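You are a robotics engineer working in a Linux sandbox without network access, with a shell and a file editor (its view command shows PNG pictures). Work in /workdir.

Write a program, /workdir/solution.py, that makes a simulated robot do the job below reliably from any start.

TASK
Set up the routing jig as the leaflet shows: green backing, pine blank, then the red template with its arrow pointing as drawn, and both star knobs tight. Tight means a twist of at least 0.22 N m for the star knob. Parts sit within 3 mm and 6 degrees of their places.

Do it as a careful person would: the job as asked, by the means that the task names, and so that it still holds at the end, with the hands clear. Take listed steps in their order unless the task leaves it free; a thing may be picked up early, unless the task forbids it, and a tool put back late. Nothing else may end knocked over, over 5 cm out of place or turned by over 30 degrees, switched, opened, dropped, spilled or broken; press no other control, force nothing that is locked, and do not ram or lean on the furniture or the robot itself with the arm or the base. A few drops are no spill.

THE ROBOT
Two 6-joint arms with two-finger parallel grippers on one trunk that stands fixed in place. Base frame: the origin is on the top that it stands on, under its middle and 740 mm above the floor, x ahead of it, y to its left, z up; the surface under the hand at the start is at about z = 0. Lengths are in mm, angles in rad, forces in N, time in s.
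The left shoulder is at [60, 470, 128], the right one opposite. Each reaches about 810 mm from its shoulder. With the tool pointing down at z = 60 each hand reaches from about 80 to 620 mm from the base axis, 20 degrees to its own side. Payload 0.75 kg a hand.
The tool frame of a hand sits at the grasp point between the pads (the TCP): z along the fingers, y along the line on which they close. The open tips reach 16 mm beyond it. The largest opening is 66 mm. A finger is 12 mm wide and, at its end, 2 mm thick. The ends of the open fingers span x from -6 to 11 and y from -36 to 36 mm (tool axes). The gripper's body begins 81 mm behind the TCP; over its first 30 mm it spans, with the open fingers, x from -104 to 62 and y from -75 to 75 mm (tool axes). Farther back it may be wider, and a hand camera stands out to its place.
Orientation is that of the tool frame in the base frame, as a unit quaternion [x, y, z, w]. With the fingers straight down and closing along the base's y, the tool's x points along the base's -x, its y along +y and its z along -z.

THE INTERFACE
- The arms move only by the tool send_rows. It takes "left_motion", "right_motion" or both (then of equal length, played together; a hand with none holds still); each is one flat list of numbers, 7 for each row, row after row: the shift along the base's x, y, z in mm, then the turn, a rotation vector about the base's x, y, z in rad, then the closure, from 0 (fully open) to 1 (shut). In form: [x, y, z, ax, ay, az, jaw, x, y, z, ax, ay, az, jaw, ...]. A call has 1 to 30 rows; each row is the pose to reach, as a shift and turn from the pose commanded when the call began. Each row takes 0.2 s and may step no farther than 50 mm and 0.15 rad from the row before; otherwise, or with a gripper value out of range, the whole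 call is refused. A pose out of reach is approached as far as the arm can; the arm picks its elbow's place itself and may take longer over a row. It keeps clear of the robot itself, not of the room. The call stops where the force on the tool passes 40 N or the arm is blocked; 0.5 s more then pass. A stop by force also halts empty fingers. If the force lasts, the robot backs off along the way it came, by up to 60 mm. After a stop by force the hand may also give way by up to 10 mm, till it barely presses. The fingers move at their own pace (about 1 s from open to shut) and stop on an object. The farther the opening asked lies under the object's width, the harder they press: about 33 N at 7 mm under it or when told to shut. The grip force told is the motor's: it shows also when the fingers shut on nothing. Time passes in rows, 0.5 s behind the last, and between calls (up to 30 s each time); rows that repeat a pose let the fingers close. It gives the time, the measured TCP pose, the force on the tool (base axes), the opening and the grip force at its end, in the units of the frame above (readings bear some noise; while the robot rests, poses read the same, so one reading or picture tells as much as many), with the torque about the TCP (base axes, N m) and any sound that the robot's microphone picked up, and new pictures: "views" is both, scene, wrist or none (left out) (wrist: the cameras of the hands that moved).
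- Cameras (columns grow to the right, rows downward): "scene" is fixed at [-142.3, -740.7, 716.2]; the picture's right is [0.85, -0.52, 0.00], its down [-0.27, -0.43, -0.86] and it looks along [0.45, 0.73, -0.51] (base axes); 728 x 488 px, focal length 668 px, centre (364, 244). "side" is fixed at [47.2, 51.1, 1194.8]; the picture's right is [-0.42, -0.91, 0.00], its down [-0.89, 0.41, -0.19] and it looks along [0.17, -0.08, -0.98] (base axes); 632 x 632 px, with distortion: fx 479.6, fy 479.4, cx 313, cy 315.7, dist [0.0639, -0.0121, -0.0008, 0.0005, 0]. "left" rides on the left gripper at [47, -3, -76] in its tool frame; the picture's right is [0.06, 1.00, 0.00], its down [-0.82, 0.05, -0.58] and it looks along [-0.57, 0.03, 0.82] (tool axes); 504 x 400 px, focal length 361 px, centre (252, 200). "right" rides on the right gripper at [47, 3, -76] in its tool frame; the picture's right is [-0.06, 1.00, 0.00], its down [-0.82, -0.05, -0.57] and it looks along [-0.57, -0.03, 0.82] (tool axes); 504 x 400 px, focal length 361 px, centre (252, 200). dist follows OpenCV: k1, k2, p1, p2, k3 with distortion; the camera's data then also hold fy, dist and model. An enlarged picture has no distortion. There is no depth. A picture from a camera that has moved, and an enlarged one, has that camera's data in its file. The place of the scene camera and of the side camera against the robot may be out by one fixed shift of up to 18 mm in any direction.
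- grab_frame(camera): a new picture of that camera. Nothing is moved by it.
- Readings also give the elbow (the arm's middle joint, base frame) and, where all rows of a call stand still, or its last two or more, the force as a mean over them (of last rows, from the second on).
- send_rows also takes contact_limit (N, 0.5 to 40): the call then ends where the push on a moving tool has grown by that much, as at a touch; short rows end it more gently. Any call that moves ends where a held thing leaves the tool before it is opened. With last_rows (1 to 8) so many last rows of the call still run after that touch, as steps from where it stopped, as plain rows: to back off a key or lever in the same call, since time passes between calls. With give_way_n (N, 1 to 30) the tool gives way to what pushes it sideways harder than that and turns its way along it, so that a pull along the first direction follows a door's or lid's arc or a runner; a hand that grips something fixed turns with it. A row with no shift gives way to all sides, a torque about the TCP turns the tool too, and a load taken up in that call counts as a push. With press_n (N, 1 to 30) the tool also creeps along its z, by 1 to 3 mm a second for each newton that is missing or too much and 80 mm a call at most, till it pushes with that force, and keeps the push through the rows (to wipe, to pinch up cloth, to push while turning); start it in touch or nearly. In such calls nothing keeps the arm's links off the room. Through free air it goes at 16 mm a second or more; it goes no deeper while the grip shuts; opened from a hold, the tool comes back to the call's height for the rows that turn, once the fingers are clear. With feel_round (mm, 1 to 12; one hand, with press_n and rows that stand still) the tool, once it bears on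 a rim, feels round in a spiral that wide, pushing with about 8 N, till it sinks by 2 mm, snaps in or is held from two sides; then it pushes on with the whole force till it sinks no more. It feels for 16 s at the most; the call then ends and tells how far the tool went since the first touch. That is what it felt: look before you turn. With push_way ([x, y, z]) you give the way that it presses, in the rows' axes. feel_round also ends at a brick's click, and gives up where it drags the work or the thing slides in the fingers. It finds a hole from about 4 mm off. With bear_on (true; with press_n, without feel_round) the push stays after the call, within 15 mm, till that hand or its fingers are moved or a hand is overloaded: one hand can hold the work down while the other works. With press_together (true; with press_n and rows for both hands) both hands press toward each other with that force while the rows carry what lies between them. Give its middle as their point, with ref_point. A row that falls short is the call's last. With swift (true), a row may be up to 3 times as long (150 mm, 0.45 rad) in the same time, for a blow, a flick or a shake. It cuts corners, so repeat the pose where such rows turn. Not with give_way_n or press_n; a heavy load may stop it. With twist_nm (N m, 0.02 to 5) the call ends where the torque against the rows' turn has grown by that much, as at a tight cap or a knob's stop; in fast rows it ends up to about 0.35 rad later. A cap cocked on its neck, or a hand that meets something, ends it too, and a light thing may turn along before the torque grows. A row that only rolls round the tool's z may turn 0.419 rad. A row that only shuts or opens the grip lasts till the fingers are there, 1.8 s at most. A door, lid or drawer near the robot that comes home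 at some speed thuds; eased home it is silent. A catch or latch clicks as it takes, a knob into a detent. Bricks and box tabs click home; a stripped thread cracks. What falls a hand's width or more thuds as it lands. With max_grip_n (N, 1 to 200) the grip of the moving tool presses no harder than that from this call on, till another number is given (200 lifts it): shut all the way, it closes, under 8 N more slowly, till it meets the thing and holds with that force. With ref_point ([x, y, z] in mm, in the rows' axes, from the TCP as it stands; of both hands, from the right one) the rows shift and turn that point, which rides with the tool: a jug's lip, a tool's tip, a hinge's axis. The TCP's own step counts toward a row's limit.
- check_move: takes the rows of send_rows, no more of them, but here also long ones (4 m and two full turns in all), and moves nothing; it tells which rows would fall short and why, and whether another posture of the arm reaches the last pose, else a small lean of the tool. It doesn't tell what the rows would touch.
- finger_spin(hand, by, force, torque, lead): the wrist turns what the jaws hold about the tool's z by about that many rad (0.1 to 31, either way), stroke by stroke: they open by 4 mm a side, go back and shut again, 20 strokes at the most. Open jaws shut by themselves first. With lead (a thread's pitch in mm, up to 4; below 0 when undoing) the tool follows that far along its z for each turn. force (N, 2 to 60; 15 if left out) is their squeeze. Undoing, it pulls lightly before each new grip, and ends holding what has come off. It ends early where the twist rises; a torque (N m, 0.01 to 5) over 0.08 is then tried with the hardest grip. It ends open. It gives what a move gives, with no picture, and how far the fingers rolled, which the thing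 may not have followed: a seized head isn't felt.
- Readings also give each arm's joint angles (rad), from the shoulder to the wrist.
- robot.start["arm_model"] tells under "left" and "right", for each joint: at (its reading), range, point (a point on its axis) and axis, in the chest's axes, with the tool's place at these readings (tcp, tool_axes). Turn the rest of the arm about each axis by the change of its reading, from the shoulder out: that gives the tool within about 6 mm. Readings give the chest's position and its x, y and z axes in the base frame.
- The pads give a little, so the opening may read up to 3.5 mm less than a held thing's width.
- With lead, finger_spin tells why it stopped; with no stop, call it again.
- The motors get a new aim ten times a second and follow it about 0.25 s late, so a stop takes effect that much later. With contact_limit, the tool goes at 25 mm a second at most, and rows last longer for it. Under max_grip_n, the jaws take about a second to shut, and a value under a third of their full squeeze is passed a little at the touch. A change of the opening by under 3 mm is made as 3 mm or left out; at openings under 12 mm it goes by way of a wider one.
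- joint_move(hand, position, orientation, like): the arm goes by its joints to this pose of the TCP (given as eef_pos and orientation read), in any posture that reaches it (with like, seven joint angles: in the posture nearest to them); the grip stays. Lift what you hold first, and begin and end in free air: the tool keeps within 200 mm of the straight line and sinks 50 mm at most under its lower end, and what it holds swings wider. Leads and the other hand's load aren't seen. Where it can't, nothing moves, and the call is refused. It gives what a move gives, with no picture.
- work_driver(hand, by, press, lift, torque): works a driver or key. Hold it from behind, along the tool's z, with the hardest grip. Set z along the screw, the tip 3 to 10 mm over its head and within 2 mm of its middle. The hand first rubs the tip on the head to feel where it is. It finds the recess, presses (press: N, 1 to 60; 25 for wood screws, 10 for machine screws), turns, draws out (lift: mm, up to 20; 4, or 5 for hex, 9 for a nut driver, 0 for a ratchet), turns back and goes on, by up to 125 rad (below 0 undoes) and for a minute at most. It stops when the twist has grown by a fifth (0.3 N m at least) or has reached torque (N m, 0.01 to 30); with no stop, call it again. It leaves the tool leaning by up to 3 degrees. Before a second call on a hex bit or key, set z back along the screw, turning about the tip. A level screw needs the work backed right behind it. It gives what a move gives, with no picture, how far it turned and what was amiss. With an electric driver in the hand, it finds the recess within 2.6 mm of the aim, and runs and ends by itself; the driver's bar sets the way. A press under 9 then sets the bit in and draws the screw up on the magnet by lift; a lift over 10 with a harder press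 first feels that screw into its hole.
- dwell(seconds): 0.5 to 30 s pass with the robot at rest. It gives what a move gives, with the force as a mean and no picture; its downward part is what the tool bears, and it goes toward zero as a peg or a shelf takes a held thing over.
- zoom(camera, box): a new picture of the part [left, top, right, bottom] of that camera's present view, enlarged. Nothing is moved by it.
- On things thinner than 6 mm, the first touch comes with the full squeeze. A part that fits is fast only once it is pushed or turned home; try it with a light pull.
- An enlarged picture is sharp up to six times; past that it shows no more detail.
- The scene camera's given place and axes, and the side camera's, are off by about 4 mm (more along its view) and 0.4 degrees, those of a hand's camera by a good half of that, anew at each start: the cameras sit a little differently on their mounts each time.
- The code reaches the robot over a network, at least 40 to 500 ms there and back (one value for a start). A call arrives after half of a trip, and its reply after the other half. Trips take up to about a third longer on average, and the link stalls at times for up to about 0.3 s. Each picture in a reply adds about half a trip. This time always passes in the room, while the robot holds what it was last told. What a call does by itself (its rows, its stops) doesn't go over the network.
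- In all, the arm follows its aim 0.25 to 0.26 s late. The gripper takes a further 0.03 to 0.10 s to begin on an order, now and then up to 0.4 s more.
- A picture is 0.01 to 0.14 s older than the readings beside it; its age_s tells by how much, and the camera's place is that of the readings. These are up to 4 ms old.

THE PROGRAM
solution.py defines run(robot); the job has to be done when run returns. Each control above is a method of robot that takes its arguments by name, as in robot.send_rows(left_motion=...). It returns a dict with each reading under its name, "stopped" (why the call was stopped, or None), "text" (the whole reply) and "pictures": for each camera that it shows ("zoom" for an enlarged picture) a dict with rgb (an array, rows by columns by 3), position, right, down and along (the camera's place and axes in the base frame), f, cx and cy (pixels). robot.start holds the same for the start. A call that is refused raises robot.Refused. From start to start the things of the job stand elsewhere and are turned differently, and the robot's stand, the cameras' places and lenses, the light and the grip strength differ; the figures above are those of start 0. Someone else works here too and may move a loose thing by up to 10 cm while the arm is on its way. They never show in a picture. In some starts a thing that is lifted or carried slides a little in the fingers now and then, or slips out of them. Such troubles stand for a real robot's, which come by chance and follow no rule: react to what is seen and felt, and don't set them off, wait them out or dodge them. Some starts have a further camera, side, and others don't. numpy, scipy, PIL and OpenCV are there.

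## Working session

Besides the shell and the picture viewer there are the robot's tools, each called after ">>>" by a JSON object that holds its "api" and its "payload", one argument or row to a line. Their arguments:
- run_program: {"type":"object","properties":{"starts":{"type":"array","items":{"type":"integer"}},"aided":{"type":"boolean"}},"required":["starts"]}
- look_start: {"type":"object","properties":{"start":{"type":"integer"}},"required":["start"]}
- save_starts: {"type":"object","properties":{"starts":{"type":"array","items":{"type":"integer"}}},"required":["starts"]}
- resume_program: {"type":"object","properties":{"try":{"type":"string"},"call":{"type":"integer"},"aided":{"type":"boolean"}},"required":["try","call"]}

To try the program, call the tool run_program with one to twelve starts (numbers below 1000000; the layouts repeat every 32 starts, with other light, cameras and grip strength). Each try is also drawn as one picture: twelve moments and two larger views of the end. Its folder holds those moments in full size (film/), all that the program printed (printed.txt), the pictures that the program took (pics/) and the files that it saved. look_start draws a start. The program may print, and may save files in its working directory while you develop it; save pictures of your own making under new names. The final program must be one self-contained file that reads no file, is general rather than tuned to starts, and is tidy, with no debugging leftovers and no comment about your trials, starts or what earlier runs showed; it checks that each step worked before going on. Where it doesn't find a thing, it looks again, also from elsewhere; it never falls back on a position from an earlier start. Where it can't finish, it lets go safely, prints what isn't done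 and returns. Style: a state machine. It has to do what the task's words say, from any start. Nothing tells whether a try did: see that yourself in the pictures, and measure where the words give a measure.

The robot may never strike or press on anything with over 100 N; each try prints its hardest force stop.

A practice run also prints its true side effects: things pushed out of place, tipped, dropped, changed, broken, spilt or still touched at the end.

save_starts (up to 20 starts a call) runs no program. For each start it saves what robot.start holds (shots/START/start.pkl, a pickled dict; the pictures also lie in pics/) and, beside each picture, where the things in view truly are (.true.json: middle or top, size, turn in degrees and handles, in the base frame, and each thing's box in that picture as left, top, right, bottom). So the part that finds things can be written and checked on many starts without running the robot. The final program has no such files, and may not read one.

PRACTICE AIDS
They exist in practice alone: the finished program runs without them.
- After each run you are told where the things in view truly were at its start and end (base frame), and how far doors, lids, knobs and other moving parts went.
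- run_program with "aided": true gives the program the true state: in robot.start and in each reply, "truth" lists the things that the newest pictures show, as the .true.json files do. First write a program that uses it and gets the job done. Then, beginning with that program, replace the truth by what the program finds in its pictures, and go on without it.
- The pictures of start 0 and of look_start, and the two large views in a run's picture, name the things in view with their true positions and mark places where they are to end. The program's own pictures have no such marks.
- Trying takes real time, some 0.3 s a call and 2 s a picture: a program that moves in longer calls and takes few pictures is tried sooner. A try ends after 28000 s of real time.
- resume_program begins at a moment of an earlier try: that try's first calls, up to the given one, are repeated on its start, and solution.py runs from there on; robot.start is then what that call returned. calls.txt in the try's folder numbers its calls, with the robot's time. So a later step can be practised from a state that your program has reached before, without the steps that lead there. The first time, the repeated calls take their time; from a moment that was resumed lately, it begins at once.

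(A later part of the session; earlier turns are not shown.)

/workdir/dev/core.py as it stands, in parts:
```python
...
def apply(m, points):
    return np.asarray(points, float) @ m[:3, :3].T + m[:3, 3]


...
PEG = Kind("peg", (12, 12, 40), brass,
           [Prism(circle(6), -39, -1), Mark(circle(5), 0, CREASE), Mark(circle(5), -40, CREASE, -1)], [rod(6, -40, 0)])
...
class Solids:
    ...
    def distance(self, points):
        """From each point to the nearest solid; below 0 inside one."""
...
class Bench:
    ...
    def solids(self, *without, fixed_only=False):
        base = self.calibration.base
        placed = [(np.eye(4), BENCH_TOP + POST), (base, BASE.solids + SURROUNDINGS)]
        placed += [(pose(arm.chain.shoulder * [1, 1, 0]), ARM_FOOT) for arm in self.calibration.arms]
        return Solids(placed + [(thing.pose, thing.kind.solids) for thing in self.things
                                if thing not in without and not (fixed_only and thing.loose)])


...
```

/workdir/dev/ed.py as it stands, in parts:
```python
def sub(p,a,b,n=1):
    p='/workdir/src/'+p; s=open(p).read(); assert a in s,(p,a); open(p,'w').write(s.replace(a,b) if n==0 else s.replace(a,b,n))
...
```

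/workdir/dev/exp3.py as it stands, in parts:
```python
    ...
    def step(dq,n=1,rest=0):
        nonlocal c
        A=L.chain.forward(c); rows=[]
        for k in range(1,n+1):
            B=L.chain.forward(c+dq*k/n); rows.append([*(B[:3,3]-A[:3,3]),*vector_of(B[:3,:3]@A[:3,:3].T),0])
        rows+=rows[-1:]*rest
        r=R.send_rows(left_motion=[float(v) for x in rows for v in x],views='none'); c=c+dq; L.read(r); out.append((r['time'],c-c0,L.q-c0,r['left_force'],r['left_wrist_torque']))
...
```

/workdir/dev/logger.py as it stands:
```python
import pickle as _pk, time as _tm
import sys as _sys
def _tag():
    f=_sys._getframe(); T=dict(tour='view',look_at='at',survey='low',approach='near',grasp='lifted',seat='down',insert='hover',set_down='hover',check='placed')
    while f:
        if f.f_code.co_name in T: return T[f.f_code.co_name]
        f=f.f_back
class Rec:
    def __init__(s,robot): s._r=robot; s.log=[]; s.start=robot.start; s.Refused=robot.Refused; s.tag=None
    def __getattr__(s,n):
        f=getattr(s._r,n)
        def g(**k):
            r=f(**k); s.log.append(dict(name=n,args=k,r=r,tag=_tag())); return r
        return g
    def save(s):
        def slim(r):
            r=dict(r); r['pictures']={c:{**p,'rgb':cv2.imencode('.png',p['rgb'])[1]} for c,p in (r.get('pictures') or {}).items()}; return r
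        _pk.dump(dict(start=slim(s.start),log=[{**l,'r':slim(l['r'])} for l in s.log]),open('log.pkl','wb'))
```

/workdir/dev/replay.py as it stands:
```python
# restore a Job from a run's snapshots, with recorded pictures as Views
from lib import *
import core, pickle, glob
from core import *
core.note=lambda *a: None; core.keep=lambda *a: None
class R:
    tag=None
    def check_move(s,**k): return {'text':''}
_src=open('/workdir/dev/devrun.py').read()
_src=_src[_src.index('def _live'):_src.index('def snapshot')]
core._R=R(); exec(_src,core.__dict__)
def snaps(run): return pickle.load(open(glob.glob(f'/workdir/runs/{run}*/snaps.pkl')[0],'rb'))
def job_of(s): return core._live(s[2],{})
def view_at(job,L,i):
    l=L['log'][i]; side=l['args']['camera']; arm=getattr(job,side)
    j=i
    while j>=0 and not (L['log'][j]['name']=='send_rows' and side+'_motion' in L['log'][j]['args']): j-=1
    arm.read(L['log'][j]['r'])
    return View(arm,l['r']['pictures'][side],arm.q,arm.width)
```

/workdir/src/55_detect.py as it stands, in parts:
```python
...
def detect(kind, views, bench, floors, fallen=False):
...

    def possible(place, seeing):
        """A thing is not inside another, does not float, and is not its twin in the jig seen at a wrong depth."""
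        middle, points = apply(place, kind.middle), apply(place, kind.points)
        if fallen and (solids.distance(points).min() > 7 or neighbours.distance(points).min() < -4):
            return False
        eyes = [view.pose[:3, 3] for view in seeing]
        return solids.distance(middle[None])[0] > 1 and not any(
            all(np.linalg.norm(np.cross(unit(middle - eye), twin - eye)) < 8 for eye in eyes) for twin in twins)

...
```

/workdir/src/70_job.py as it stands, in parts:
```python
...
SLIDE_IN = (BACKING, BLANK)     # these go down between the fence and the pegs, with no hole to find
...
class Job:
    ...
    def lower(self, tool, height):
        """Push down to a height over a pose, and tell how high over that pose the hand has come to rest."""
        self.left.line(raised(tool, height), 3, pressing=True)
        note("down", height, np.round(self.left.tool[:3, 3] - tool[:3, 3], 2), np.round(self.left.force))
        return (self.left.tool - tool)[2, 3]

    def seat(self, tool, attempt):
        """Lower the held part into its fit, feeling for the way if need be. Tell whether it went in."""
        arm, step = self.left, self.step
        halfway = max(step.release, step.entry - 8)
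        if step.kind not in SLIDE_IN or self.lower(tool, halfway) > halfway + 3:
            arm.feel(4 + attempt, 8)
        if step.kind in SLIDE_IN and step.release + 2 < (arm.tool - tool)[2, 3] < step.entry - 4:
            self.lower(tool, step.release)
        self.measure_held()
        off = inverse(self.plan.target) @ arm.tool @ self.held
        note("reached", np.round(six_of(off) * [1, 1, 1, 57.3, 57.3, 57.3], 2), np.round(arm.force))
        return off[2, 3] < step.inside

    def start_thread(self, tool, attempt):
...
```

```bash
cd /workdir; cat dev/c.sh; cat dev/an53.py; cat dev/an61.py; cat dev/final.py
```

```text
# only the lines with troubles
python3 /workdir/dev/brief.py "$@" | sed 's/ p([0-2]\.[0-9] -\?[0-2]\.[0-9] [0-4]° s\(0\.[7-9].\|1.00\))//g; s/!!out of reach!! RECOVER/OOR/g; s/ !!injected drop!! RECOVER//g; s/!!stopped in row [0-9]* (\(left\|right\) hand): the held thing left[^!]*!! RECOVER/SLIP/g; s/ \[[lr][0-9.]*\]//g; s/ SET_DOWN/ set/g; s/ held([^)]*)//g; s/ pull\.\.\.\.\.\.\( 0\.[0-6].\)*\.$/ ok/; s/\.[0-9]*\([ >]\)/\1/g' | grep "^==\|SEARCH\|!!\|STOW" | cut -c1-${W:-330}
from replay import *; import time,sys
run=sys.argv[1]; L=loadlog(run); S=snaps(run)
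SS=[i for i,s in enumerate(S) if s[1]=='SEARCH']; print([(S[i][0],S[i][2]['step']['name']) for i in SS])
for k in map(int,sys.argv[2].split(',')):
    s=S[SS[k]]; job=job_of(s); base=S[0][0]; a,b=s[0]-base,S[SS[k]+1][0]-base
    idx=[i for i in range(a,b) if L['log'][i]['name']=='grab_frame']; 
    kind=job.missing.kind if job.missing else job.step.kind
    for ii in (idx[:2],idx[2:]):
        V=[view_at(job,L,i) for i in ii]
        if not V: continue
        t=time.time(); F=detect(kind,V,job.bench,FLOORS,True); print(ii,'%.1fs'%(time.time()-t))
        for f in F: print('  ',apply(f.pose,kind.middle),'lean %.0f s%.2f n%.2f m%.0f'%(lean_of(f.pose)*57.3,f.support,f.seen,f.merit))
        if F and len(sys.argv)>3:
            job.bench.things=[t for t in job.bench.things if t not in job.bench.loose(kind) or np.linalg.norm(t.middle-apply(F[0].pose,kind.middle))>15]; th=Thing(kind,level(kind,F[0].pose)); job.bench.things.append(th); t=time.time()
            p=Planner(job.bench,th,job.step).plan(); print('%.1fs'%(time.time()-t),p and (p.cost,p.arm.side,p.grasp.width,p.target)); job.bench.things.remove(th)
# regression: re-run every recorded local search with the present detect and compare with what was stocked
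from replay import *; import sys,glob,os
for d in sorted(sum((glob.glob(f'/workdir/runs/{r}*') for r in sys.argv[1:]),[])):
    run=os.path.basename(d); L=loadlog(run); S=snaps(run); base=S[0][0]
    for k,s in enumerate(S[:-1]):
        if s[1]!='SEARCH': continue
        job=job_of(s)
        if not job.missing: continue
        a,b=s[0]-base,S[k+1][0]-base
        idx=[i for i in range(a,b) if L['log'][i]['name']=='grab_frame']
        kind=job.missing.kind; nxt=job_of(S[k+1])
        old=[t.middle for t in job.bench.loose(kind)]
        new=[t.middle for t in nxt.bench.loose(kind) if all(np.linalg.norm(t.middle-o)>12 for o in old)]
        F=detect(kind,[view_at(job,L,i) for i in idx[:2]],job.bench,FLOORS,True)
        got=[apply(f.pose,kind.middle) for f in F]
        same=len(idx)==2 and new and any(np.linalg.norm(g-new[0])<3 for g in got[:job.wanted(kind)])
        if not same: print(run,s[0],kind.name,len(idx),'was',np.round(new).tolist(),'now',np.round(got).tolist())
# writes the final program: the sources without the development hooks
import ast,glob,sys,re
s=''.join(open(p).read() for p in sorted(glob.glob('/workdir/src/[0-9]*.py'))); drop=set()
for n in ast.walk(ast.parse(s)):
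    if isinstance(n,ast.Expr) and isinstance(n.value,ast.Call) and getattr(n.value.func,'id','') in('note','keep','snapshot'):
        drop|=set(range(n.lineno,n.end_lineno+1))
s=''.join(l for i,l in enumerate(s.splitlines(True),1) if i not in drop)
tree=ast.parse(s); open(sys.argv[1] if len(sys.argv)>1 else '/workdir/solution.py','w').write(s)
print(len(s.splitlines()),'lines; long:',[(i,len(l)) for i,l in enumerate(s.splitlines(),1) if len(l)>120])
loads={n.id for n in ast.walk(tree) if isinstance(n,ast.Name) and isinstance(n.ctx,ast.Load)}|{n.attr for n in ast.walk(tree) if isinstance(n,ast.Attribute) and isinstance(n.ctx,ast.Load)}
defs={n.name for n in ast.walk(tree) if isinstance(n,(ast.FunctionDef,ast.ClassDef))}|{n.id for n in ast.walk(tree) if isinstance(n,ast.Name) and isinstance(n.ctx,ast.Store)}|{n.attr for n in ast.walk(tree) if isinstance(n,ast.Attribute) and isinstance(n.ctx,ast.Store)}|{a.asname or a.name for n in ast.walk(tree) if isinstance(n,(ast.Import,ast.ImportFrom)) for a in n.names}
print('never read:',sorted(defs-loads))
for f in ast.walk(tree):
    if isinstance(f,ast.FunctionDef):
        st={n.id for n in ast.walk(f) if isinstance(n,ast.Name) and isinstance(n.ctx,ast.Store)}|{a.arg for a in f.args.args+f.args.kwonlyargs}
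        un=st-{n.id for n in ast.walk(f) if isinstance(n,ast.Name) and isinstance(n.ctx,ast.Load)}-{'_','self'}
        if un: print('unused in',f.name,un)
import builtins
print('undefined:',sorted({n.id for n in ast.walk(tree) if isinstance(n,ast.Name)}-defs-set(dir(builtins))-{a.arg for n in ast.walk(tree) if isinstance(n,ast.arguments) for a in n.args+n.kwonlyargs+[x for x in (n.vararg,n.kwarg) if x]}-{n.name for n in ast.walk(tree) if isinstance(n,ast.ExceptHandler)}))
```

```bash
cd /workdir; for r in runs/031_* runs/035_* runs/038_*; do grep -h "reached" $r/out.txt 2>/dev/null | awk -v r=$r '{print}' ; done | python3 -c "
import sys,re,numpy as np
R=[]
for l in sys.stdin:
    v=[float(x) for x in re.findall(r'-?\d+\.?\d*(?:e-?\d+)?',l.split('reached')[1])]
    R.append(v[:9])
R=np.array(R); print(len(R))
side=np.hypot(R[:,0],R[:,1]); print(np.percentile(side,[50,90,99,100]))
for r in R[side>2.2]: print(r)
"; sed -n 70,95p runs/040_start217/out.txt | cut -c1-200; ls runs/040_start217
```

```text
283
[1.29062001 3.58315338 6.55454303 7.83492821]
[ 2.8   0.14 -1.95  0.27  0.09  0.03  2.   -1.    6.  ]
[ 3.12  0.76 -0.51 -1.29  1.88  0.1  -1.    2.    2.  ]
[-3.08 -0.41 -0.73 -0.57 -0.67 -0.01  3.   -2.    8.  ]
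[ 2.66  1.07 -1.88 -0.56 -2.56 -0.24 -2.    1.    4.  ]
[ 6.17  0.03 -1.01  0.55  2.14  0.21  2.   -1.    6.  ]
[ 2.43  0.77 -2.31 -0.79 -2.2  -0.01 -1.    1.    2.  ]
[ 2.55  1.02 -2.21  0.02 -0.55 -0.01 -0.   -1.    9.  ]
[ 4.69 -0.12 -1.48 -0.2   0.59 -0.28  0.   -1.    3.  ]
[ 2.2  -0.15 -1.94 -0.02 -3.61  0.   -1.   -1.    4.  ]
[-2.02 -1.02 22.68  0.    0.44 -0.09 -1.    1.   -3.  ]
[ 2.06 -1.12  3.5  -0.01 -0.09  0.2  -1.    1.   -2.  ]
[ 5.09  0.34 -0.28  0.21  2.04  0.05  0.    0.    5.  ]
[-3.45  0.44  3.71  0.2  -7.78  0.1   0.    1.   -1.  ]
[ 4.01 -1.86  0.49 -0.09  0.95 -0.54  4.   -1.    9.  ]
[ 6.43 -0.03  0.25  0.37  1.72  0.1  -1.   -1.    5.  ]
[ 4.94  1.5  -3.79 -1.7  -4.42  0.25 -1.    1.    4.  ]
[ 5.71 -1.03 -0.19  1.6   1.66  0.03  1.   -1.    6.  ]
[ 3.36  0.42 -2.98  1.1  -3.61  0.16 -1.    1.    4.  ]
[ 5.46  1.11  2.68  1.21 -0.91 -0.27  2.   -2.    3.  ]
[ 3.78 -0.64  0.18  1.78  1.35  0.08  1.   -2.    3.  ]
[ 2.56  0.35 -1.55 -0.44 -2.65  0.12 -0.    1.    0.  ]
[ 3.33  0.36  3.5   0.06  0.33  0.08 -1.    1.   -1.  ]
[ 2.29  0.68 -0.24 -0.31 -0.07 -0.21 -0.    0.    1.  ]
[ 2.72  0.82 -2.47 -1.46 -3.15  1.02 -2.    0.    9.  ]
[  3.77   0.53   0.36   0.2   -0.73   0.53 -12.    10.    12.  ]
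[ 3.81  0.16 -0.44 -0.27  0.54 -0.13 -1.   -1.    1.  ]
[ 4.39  0.3   1.13  0.19  1.3   0.09 -0.   -0.    1.  ]
[ 2.7   0.15 -1.47  0.28 -3.32 -0.14 -2.    1.    4.  ]
[ 3.64 -0.32  0.55  0.72  1.38  0.11 -1.    0.    3.  ]
[ 2.58  0.01 -1.86 -0.62 -2.85  0.29  0.    1.    4.  ]
[ 7.8  -0.16  6.01  0.2  -0.09  0.22  0.    0.   -0.  ]
[-3.06 -0.25 -0.95 -0.41 -0.44 -0.26  0.    0.    3.  ]
[ 2.81  0.4  -2.37  1.24 -3.59 -0.05 -1.   -1.    4.  ]
[ 0.95 -2.66 11.8   2.46  0.11  0.13  0.    0.    1.  ]
[ 4.43 -0.63 -2.22  1.19  0.34  0.21  0.   -1.    4.  ]
[ 2.59 -0.18 -1.52  1.64 -2.95  0.19 -0.    0.    4.  ]
[ 2.26 -0.66 10.13  1.06 16.2   0.54  0.    0.    4.  ]
[ 3.46 -0.73  0.98  0.47  1.97  0.23  1.   -1.    4.  ]
[ 2.37 -0.05 -1.76  0.51 -2.64  0.04  1.   -1.    4.  ]
[ 4.76  0.41 -0.36 -0.39  1.47 -0.12 -1.   -1.    4.  ]
[ 2.52  0.06 -0.92  0.43 -2.7   0.14 -1.    1.    4.  ]
[ 0.61 -2.13 13.1   2.51  0.56 -0.49  0.    1.    0.  ]
[ 2.86  0.39 -1.57  0.2   0.05 -0.18  0.    0.    1.  ]
[ 2.36  0.88 -1.11 -0.67  0.62 -0.74 -2.   -1.   10.  ]
[ 6.07 -0.47 -1.26  1.03  0.94  0.04  1.   -1.    2.  ]
[ 2.11  0.95 -1.16  0.06 -3.23 -0.11 -1.    0.    5.  ]
[ 5.15  0.54  3.62  0.15 -1.08 -0.1  -0.    0.   -0.  ]
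[ 4.58 -0.01 -1.63  0.51  0.15 -0.34  1.   -2.    7.  ]
[ 4.76  0.25 -0.19 -0.94  1.49  0.11 -1.   -0.    3.  ]
[ 2.22 -0.28 -0.46  0.13 -2.72  0.23 -0.    0.    1.  ]
[ 2.68  0.77  1.49 -0.03 -0.58  0.05 -1.    1.    1.  ]
[ 3.16  0.02 -2.78  0.76 -0.93 -0.07  0.   -0.    3.  ]
[ 2.48  0.08 -1.63  1.04 -3.62 -0.14 -0.   -0.    3.  ]
[ 2.68 -0.17  1.37  0.51  1.6   0.29  7.    0.    6.  ]
[-2.78  1.05  2.47 -1.64 -7.71  0.25  0.   -1.   -1.  ]
[ 5.64  0.02 -0.24  0.81  1.6   0.26  5.   -2.    5.  ]
[ 2.96  0.56  0.13  0.05  1.72  0.16  1.   -2.    3.  ]
[-3.52  0.73  2.54  0.51 -8.15 -0.24  1.    0.    3.  ]
[ 3.25 -0.7  -3.35  1.23 -1.06 -0.09  2.   -2.    2.  ]
[ 2.94  0.23 -1.63  0.39 -1.74  0.14 -1.    1.    4.  ]
[ 3.17  0.24 -2.78  0.06 -2.45 -0.12  0.    0.    2.  ]
[-2.53 -0.05  1.42  0.97 -8.59 -0.13 -1.    0.   -2.  ]
[ 3.81  0.16 -0.1   0.77  0.92  0.01 -2.   -5.    9.  ]
[ 3.06  1.32 -2.02 -1.03 -3.11 -0.42  0.    0.   -0.  ]
[ 3.14  1.25  4.45  0.1  -0.21 -0.02  0.   -1.    1.  ]
[ 7.69  1.5   5.53 -0.63  2.53 -0.41 -5.   -1.    8.  ]
[ 7.09  0.67 -1.33 -0.06  1.81  0.13 -4.   10.    7.  ]
[ 4.37  0.01  0.05  0.48  1.36  0.07  1.   -2.    3.  ]
[ 6.3   0.22  3.87 -0.18 -0.23 -0.23  1.   -1.   -1.  ]
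[ 3.69  0.48 -1.06 -0.2   0.48 -0.19 -1.   -3.    3.  ]
[ 2.69  0.35 -0.93 -0.38 -1.82  0.07 -1.   -0.   -1.  ]
[ 4.13  0.71 -0.84  0.52  1.92 -0.18 -2.    1.    5.  ]
[ 3.09  0.33  0.66 -0.48  1.46  0.06  0.   -0.    3.  ]
[ 3.14 -0.47 -2.21  2.01 -2.34  0.75  1.    3.    8.  ]
held [-1.24  0.11  0.72 -0.29  0.   -0.33] s0.98 n0.58 m18.4 w 55.3
held [-1.41  0.12  0.87 -0.3   0.01 -0.33] s0.97 n0.58 m18.6 w 55.3
STATE CARRY backing t 1438.4
   call 3714
STATE INSERT backing t 1443.1
   call 3715
held [-0.    0.11  0.05  0.07  0.08  0.15] s0.93 n0.59 m19.2 w 55.3
held [-0.27  0.16  0.37  0.16  0.11  0.15] s0.95 n0.59 m19.6 w 55.3
held [-0.36  0.19  0.4   0.27  0.12  0.15] s0.95 n0.59 m19.7 w 55.3
align 1 [ 0.3  -0.4  -0.17] 0.46 [0. 1. 0.]
align 6 [-0.05 -0.02  0.9 ] 0.37 [-0.  0. -2.]
down 21.5 [ 2.41 -0.52 25.74] [ 0.  0. -1.]
press  : [9.3, 2.9, -0.9]
che [-1. -3.  8.]
held [ 0.02 -0.15  0.18 -0.12  0.6   0.08] s0.79 n0.59 m11.0 w 55.3
held [-1.   -0.39 -0.24 -1.51  1.78  0.37] s0.97 n0.57 m19.0 w 55.3
held [-1.04 -0.42 -0.22 -1.62  1.79  0.37] s0.97 n0.57 m19.6 w 55.3
reached [-0.47 12.67 22.98  2.74 -0.04 -2.97] [-1. -3.  8.]
STATE CHECK backing t 1473.7
   call 3728
placed backing [-0.15  0.05 -1.59] 0.4 deg s0.03 n0.31
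placed backing [ 0.14  1.51 -0.31] 1.3 deg s0.03 n1.13
STATE SEARCH backing t 1483.8
   call 3734
stock backing [] []
route -5.0 5
calls.txt
film
film.png
kept.pkl
log.pkl
out.txt
pics
printed.txt
snaps.pkl
solution.py
```

```bash
cd /workdir; cat > tmp/a1.py <<'E'
import glob,re,numpy as np,collections
np.set_printoptions(suppress=True,linewidth=200)
D=collections.defaultdict(list); DN=collections.defaultdict(list)
for p in sorted(glob.glob('runs/0[23][0-9]_*/out.txt')):
    name=None; downs=[]; pressed=False
    for l in open(p):
        if l.startswith('STATE'):
            name=' '.join(l.split()[2:-2]); downs=[]; pressed=False
        if l.startswith('down') and name in('backing','blank'):
            v=[float(x) for x in re.findall(r'-?\d+\.?\d*',l)]; downs.append(v)
        if l.startswith('press'): pressed=True
        if l.startswith('reached') and name in('backing','blank'):
            v=[float(x) for x in re.findall(r'-?\d+\.?\d*(?:e-?\d+)?',l.split('reached')[1])]
            D[name].append(v[:9]+[pressed]); DN[name].append((p,downs)); downs=[]; pressed=False
for n,R in D.items():
    R=np.array(R,float); print(n,len(R),'pressed',R[:,9].sum())
    print(np.percentile(R,[0,5,50,95,100],axis=0))
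    for r,(p,d) in zip(R,DN[n]):
        if r[9] or abs(r[1])>2 or abs(r[5])>1.2: print(p[5:-8],r,d[:1])
E
python3 tmp/a1.py
```

```text
backing 80 pressed 3.0
[[ -2.02    -2.66    11.23    -0.56    -0.63    -2.87   -11.      -3.      -3.       0.    ]
 [ -1.211   -1.77    17.706   -0.231   -0.38    -0.333   -2.      -1.05    -2.       0.    ]
 [ -0.02    -0.005   22.125    0.06     0.06    -0.025   -0.       0.      -1.       0.    ]
 [  1.45     1.27    24.1605   2.4625   0.364    0.2505   2.       2.       4.1      0.    ]
 [  2.52     2.33    24.52     3.11     0.56     0.4      3.       6.      10.       1.    ]]
021_start9 [-0.86  2.33 22.04  3.11  0.09 -2.87  2.   -3.    8.    0.  ] [[21.5, 0.0, -0.78, 3.64, -1.0, 1.0, -1.0]]
022_start36 [-1.21 -2.23 15.73  2.9   0.06  0.04 -0.    0.   -2.    0.  ] [[21.5, -1.86, -1.04, 4.96, 0.0, 0.0, -1.0]]
027_start90 [ 2.29 -1.96 11.23  2.22 -0.63  0.26 -0.   -0.    4.    1.  ] [[21.5, 0.34, -1.01, 25.88, 0.0, 0.0, -0.0]]
035_start196 [ 0.95 -2.66 11.8   2.46  0.11  0.13  0.    0.    1.    1.  ] [[21.5, -0.7, 0.24, 25.89, -0.0, 1.0, -1.0]]
035_start206 [ 0.61 -2.13 13.1   2.51  0.56 -0.49  0.    1.    0.    1.  ] [[21.5, 0.75, -0.6, 24.85, 0.0, -1.0, -1.0]]
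blank 81 pressed 6.0
[[ -2.11  -1.86   0.08  -0.53  -3.09  -0.54 -12.    -6.    -3.     0.  ]
 [ -0.95  -1.42   1.14  -0.22  -0.73  -0.23  -2.    -1.    -2.     0.  ]
 [  0.62  -0.02   4.48   0.05  -0.06   0.03   0.     0.     0.     0.  ]
 [  6.3    1.13   7.2    0.48   0.41   0.33   2.     1.     8.     1.  ]
 [ 10.42   5.3   10.76   1.95   0.95   1.64   4.    10.    12.     1.  ]]
021_start31 [ 1.86 -0.8   0.25  1.25  0.09  1.64  2.   -6.    8.    0.  ] [[8.0, 0.04, -0.14, 3.27, -1.0, 0.0, -2.0]]
022_start43 [ 2.21  5.3  10.76  1.95 -0.06 -0.19 -3.    1.   12.    0.  ] [[8.0, 2.08, -0.3, 3.89, -1.0, 2.0, 2.0]]
031_start103 [ 1.84  0.8   5.74  0.94  0.25  0.1  -1.    1.    4.    1.  ] [[8.0, 1.06, 0.22, 11.17, -1.0, 0.0, -1.0]]
031_start108 [ 4.01 -1.86  0.49 -0.09  0.95 -0.54  4.   -1.    9.    1.  ] [[8.0, -1.38, 0.51, 11.14, -1.0, 0.0, -1.0]]
031_start114 [  3.77   0.53   0.36   0.2   -0.73   0.53 -12.    10.    12.     1.  ] [[8.0, 0.38, 0.72, 12.48, -1.0, 0.0, -1.0]]
032_start119 [ 1.36  0.67  3.14  0.24 -2.32  0.01 -0.   -0.    1.    1.  ] [[8.0, 0.83, 0.16, 12.35, -0.0, 2.0, 4.0]]
032_start130 [-2.11 -0.71  2.03 -0.53 -0.27 -0.05 -0.    1.    4.    1.  ] [[8.0, 0.54, 0.37, 11.69, -1.0, -0.0, -1.0]]
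035_start214 [ 2.68  0.77  1.49 -0.03 -0.58  0.05 -1.    1.    1.    1.  ] [[8.0, 1.03, -1.47, 11.13, 0.0, -2.0, 1.0]]
```

```bash
cd /workdir; sed -i 's/if r\[9\] or abs(r\[1\])>2 or abs(r\[5\])>1.2/if abs(r[0])>3/' tmp/a1.py; python3 tmp/a1.py | grep "^0"; grep -n "BLANK\b.*=\|BACKING\b.*=" -A8 src/40_things.py | head -60
```

```text
022_start36 [ 5.2   1.08  0.08  0.08  0.06 -0.09  4.   -4.    8.    0.  ] [[8.0, -1.82, 1.59, 3.21, -3.0, 2.0, -2.0]]
022_start59 [ 6.42  0.31  1.14  0.19  0.71 -0.22 -3.    1.   -1.    0.  ] [[8.0, -0.49, 0.39, 0.4, -1.0, 2.0, -2.0]]
027_start64 [ 6.54  0.04  4.53 -0.1  -0.06  0.08  1.   -0.   -0.    0.  ] [[8.0, 0.02, -0.07, 7.78, 0.0, -1.0, -0.0]]
027_start67 [10.42  0.09  4.2   0.17 -0.06  0.22 -1.    0.   -0.    0.  ] [[8.0, -0.17, 0.63, 8.11, -0.0, -0.0, -2.0]]
027_start68 [ 3.61  0.36  5.8   0.28 -0.75  0.37 -1.    0.   -1.    0.  ] [[8.0, 1.05, -0.65, 10.06, 0.0, -1.0, -1.0]]
031_start108 [ 4.01 -1.86  0.49 -0.09  0.95 -0.54  4.   -1.    9.    1.  ] [[8.0, -1.38, 0.51, 11.14, -1.0, 0.0, -1.0]]
031_start113 [ 3.33  0.36  3.5   0.06  0.33  0.08 -1.    1.   -1.    0.  ] [[8.0, 1.36, 0.65, 7.14, 1.0, 0.0, -0.0]]
031_start114 [  3.77   0.53   0.36   0.2   -0.73   0.53 -12.    10.    12.     1.  ] [[8.0, 0.38, 0.72, 12.48, -1.0, 0.0, -1.0]]
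032_start115 [ 5.37 -1.03  5.05  0.14  0.67 -0.12 -0.    1.   -1.    0.  ] [[8.0, 0.06, -1.65, 8.23, 1.0, -1.0, -0.0]]
035_start195 [ 7.8  -0.16  6.01  0.2  -0.09  0.22  0.    0.   -0.    0.  ] [[8.0, -0.74, 0.23, 7.86, 1.0, -1.0, -2.0]]
038_start222 [ 3.14  1.25  4.45  0.1  -0.21 -0.02  0.   -1.    1.    0.  ] [[8.0, 0.53, -0.72, 7.94, -1.0, 0.0, -1.0]]
038_start224 [ 6.3   0.22  3.87 -0.18 -0.23 -0.23  1.   -1.   -1.    0.  ] [[8.0, -0.7, 0.17, 7.53, -0.0, 0.0, -0.0]]
119:BACKING = Kind("backing", (150, 56, 12), green)
120:BLANK = Kind("blank", (150, 56, 19), pale_wood)
121-TEMPLATE = Kind("template", (192, 54, 8), red,
122-                [Prism(rectangle(192, 54), -8, 0, 0.6), Mark(polygon(ARROW, 3), 0)]
123-                + [Mark(circle(3.4, x, 0, 16), -0.3) for _, x in STUDS])
124-COLLAR = Kind("collar", (22, 22, 10), ivory,
125-              [Prism(circle(11, count=40), -10, 0), Mark(circle(3.3, count=20), 0),
126-               Mark(circle(3.3, count=20), -10, way=-1)],
127-              [rod(11, -10, 0)])
128-KNOB = Kind("knob", (36, 32, 24), black,
```

```bash
cd /workdir; cat > tmp/e1.py <<'E'
from ed import *
sub('70_job.py','''        if step.kind not in SLIDE_IN or self.lower(tool, halfway) > halfway + 3:
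''','''        if step.kind not in SLIDE_IN or all(self.lower(tool, halfway - more) > halfway + 3 for more in (0, 2.5)):
''')
sub('70_job.py','''        return off[2, 3] < step.inside
''','''        return off[2, 3] < step.inside and (step.kind.round or abs(off[1, 3]) < 4.5)
''')
sub('55_detect.py','''    def possible(place, seeing):
        """A thing is not inside another, does not float, and is not its twin in the jig seen at a wrong depth."""
        middle, points = apply(place, kind.middle), apply(place, kind.points)
        if fallen and (solids.distance(points).min() > 7 or neighbours.distance(points).min() < -4):
            return False
''','''    def borne(middle, points):
        """Whether a thing touches something; for a peg, whether it does so under its middle or round about."""
        feet = points[solids.distance(points) < 7, :2].astype(np.float32)
        return len(feet) > 0 and (kind is not PEG
                                  or cv2.pointPolygonTest(cv2.convexHull(feet), tuple(middle[:2]), True) > -8)

    def possible(place, seeing):
        """A thing is not inside another, does not float, and is not its twin in the jig seen at a wrong depth."""
        middle, points = apply(place, kind.middle), apply(place, kind.points)
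        if fallen and (not borne(middle, points) or neighbours.distance(points).min() < -4):
            return False
''')
E
PYTHONPATH=dev python3 tmp/e1.py; python3 dev/build.py dev/logger.py dev/devrun.py; cd dev; grep -n "class Solids" -A45 ../src/*.py | cut -d- -f3- | head -70; time python3 an61.py 035 038_start217 040
```

```text
../src/40_things.py:145:class Solids:
    """A set of boxes and rods, placed in the room."""

    def __init__(self, placed):
        """placed: (pose, solids) pairs."""
        rows = [(inverse(place @ frame), half, is_round) for place, solids in placed
                for frame, half, is_round in solids]
        self.backs, self.halves, self.round = map(np.array, zip(*rows))

    def distance(self, points):
        """From each point to the nearest solid; below 0 inside one."""
        local = np.abs(points @ self.backs[:, :3, :3].transpose(0, 2, 1) + self.backs[:, None, :3, 3])
        local[self.round, :, 0] = np.hypot(local[self.round, :, 0], local[self.round, :, 1])
        local[self.round, :, 1] = -1e3
        beyond = local - self.halves[:, None]
        outside = np.maximum(beyond, 0)
        return (np.sqrt(np.einsum("ijk,ijk->ij", outside, outside)) + np.minimum(beyond.max(2), 0)).min(0)

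    def above_bench(self):
        """The same without the first solid, which is the bench itself."""
        rest = copy.copy(self)
        rest.backs, rest.halves, rest.round = self.backs[1:], self.halves[1:], self.round[1:]
        return rest

    def hide(self, eye, point):
        return self.distance(np.linspace(eye, point, 60)).min() < -1
035_start206 760 backing 13 was [[438.0, 236.0, 15.0]] now []
038_start217 3660 peg 15 was [] now [[255.0, 125.0, 9.0]]
038_start217 3790 peg 2 was [[254.0, 126.0, 6.0]] now [[253.0, 125.0, 17.0]]
040_start217 3734 backing 15 was [] now []
real	1m30.241s
user	1m28.113s
sys	0m1.815s
```

```bash
cd /workdir; ls dev/inject*; python3 dev/final.py; sed -n 1,40p solution.py; grep -n -i "#.*\(start\|trial\|run \|runs\|earlier\|tried\|debug\)" solution.py; grep -n "open(\|pickle\|truth\|imwrite\|print(" solution.py
```

```text
dev/inject.off
2123 lines; long: []
never read: ['_', '__init__', 'approach', 'check', 'finish', 'insert', 'recover', 'search', 'set_down', 'stow', 'survey', 'tighten']
unused in edges {'eye'}
undefined: []
"""Set up the routing jig: fence, two pegs, backing, blank, template, two collars and two tight star knobs.

The hand cameras find the base and the parts by fitting their edges; the base also serves to calibrate
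the soft arms. Each part is then measured from near by, taken, measured in the fingers, put in by the
left hand and checked in a new picture. A part that is out of that hand's reach, or lies the wrong way,
is first moved to a free spot. A part that has moved or fallen is looked for again.
The state machine is the class Job, at the end of the file.
"""

import copy
import enum
import functools
import itertools
import math

import cv2
import numpy as np
from scipy.spatial.transform import Rotation

# ----------------------------------------------------------------------------
# Geometry. A pose is a 4 x 4 matrix; lengths are in mm, angles in rad.
# ----------------------------------------------------------------------------

UP = np.array([0.0, 0.0, 1.0])
TOOL_DOWN = np.diag([-1.0, 1.0, -1.0])
rad = math.radians


def rot_x(a):
    c, s = math.cos(a), math.sin(a)
    return np.array([[1, 0, 0], [0, c, -s], [0, s, c]])


def rot_y(a):
    c, s = math.cos(a), math.sin(a)
    return np.array([[c, 0, s], [0, 1, 0], [-s, 0, c]])


def rot_z(a):
    c, s = math.cos(a), math.sin(a)
993:# Finding the loose things: guesses from colour, each then tried by its edges.
1662:                print("Stopped:", stop)
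2082:        print(f"The {self.step.name} is not in its place.")
2116:            print("Stopped:", stop)
2118:        print("Not done: " + ", ".join(undone) if undone else "The jig is set up.")
```

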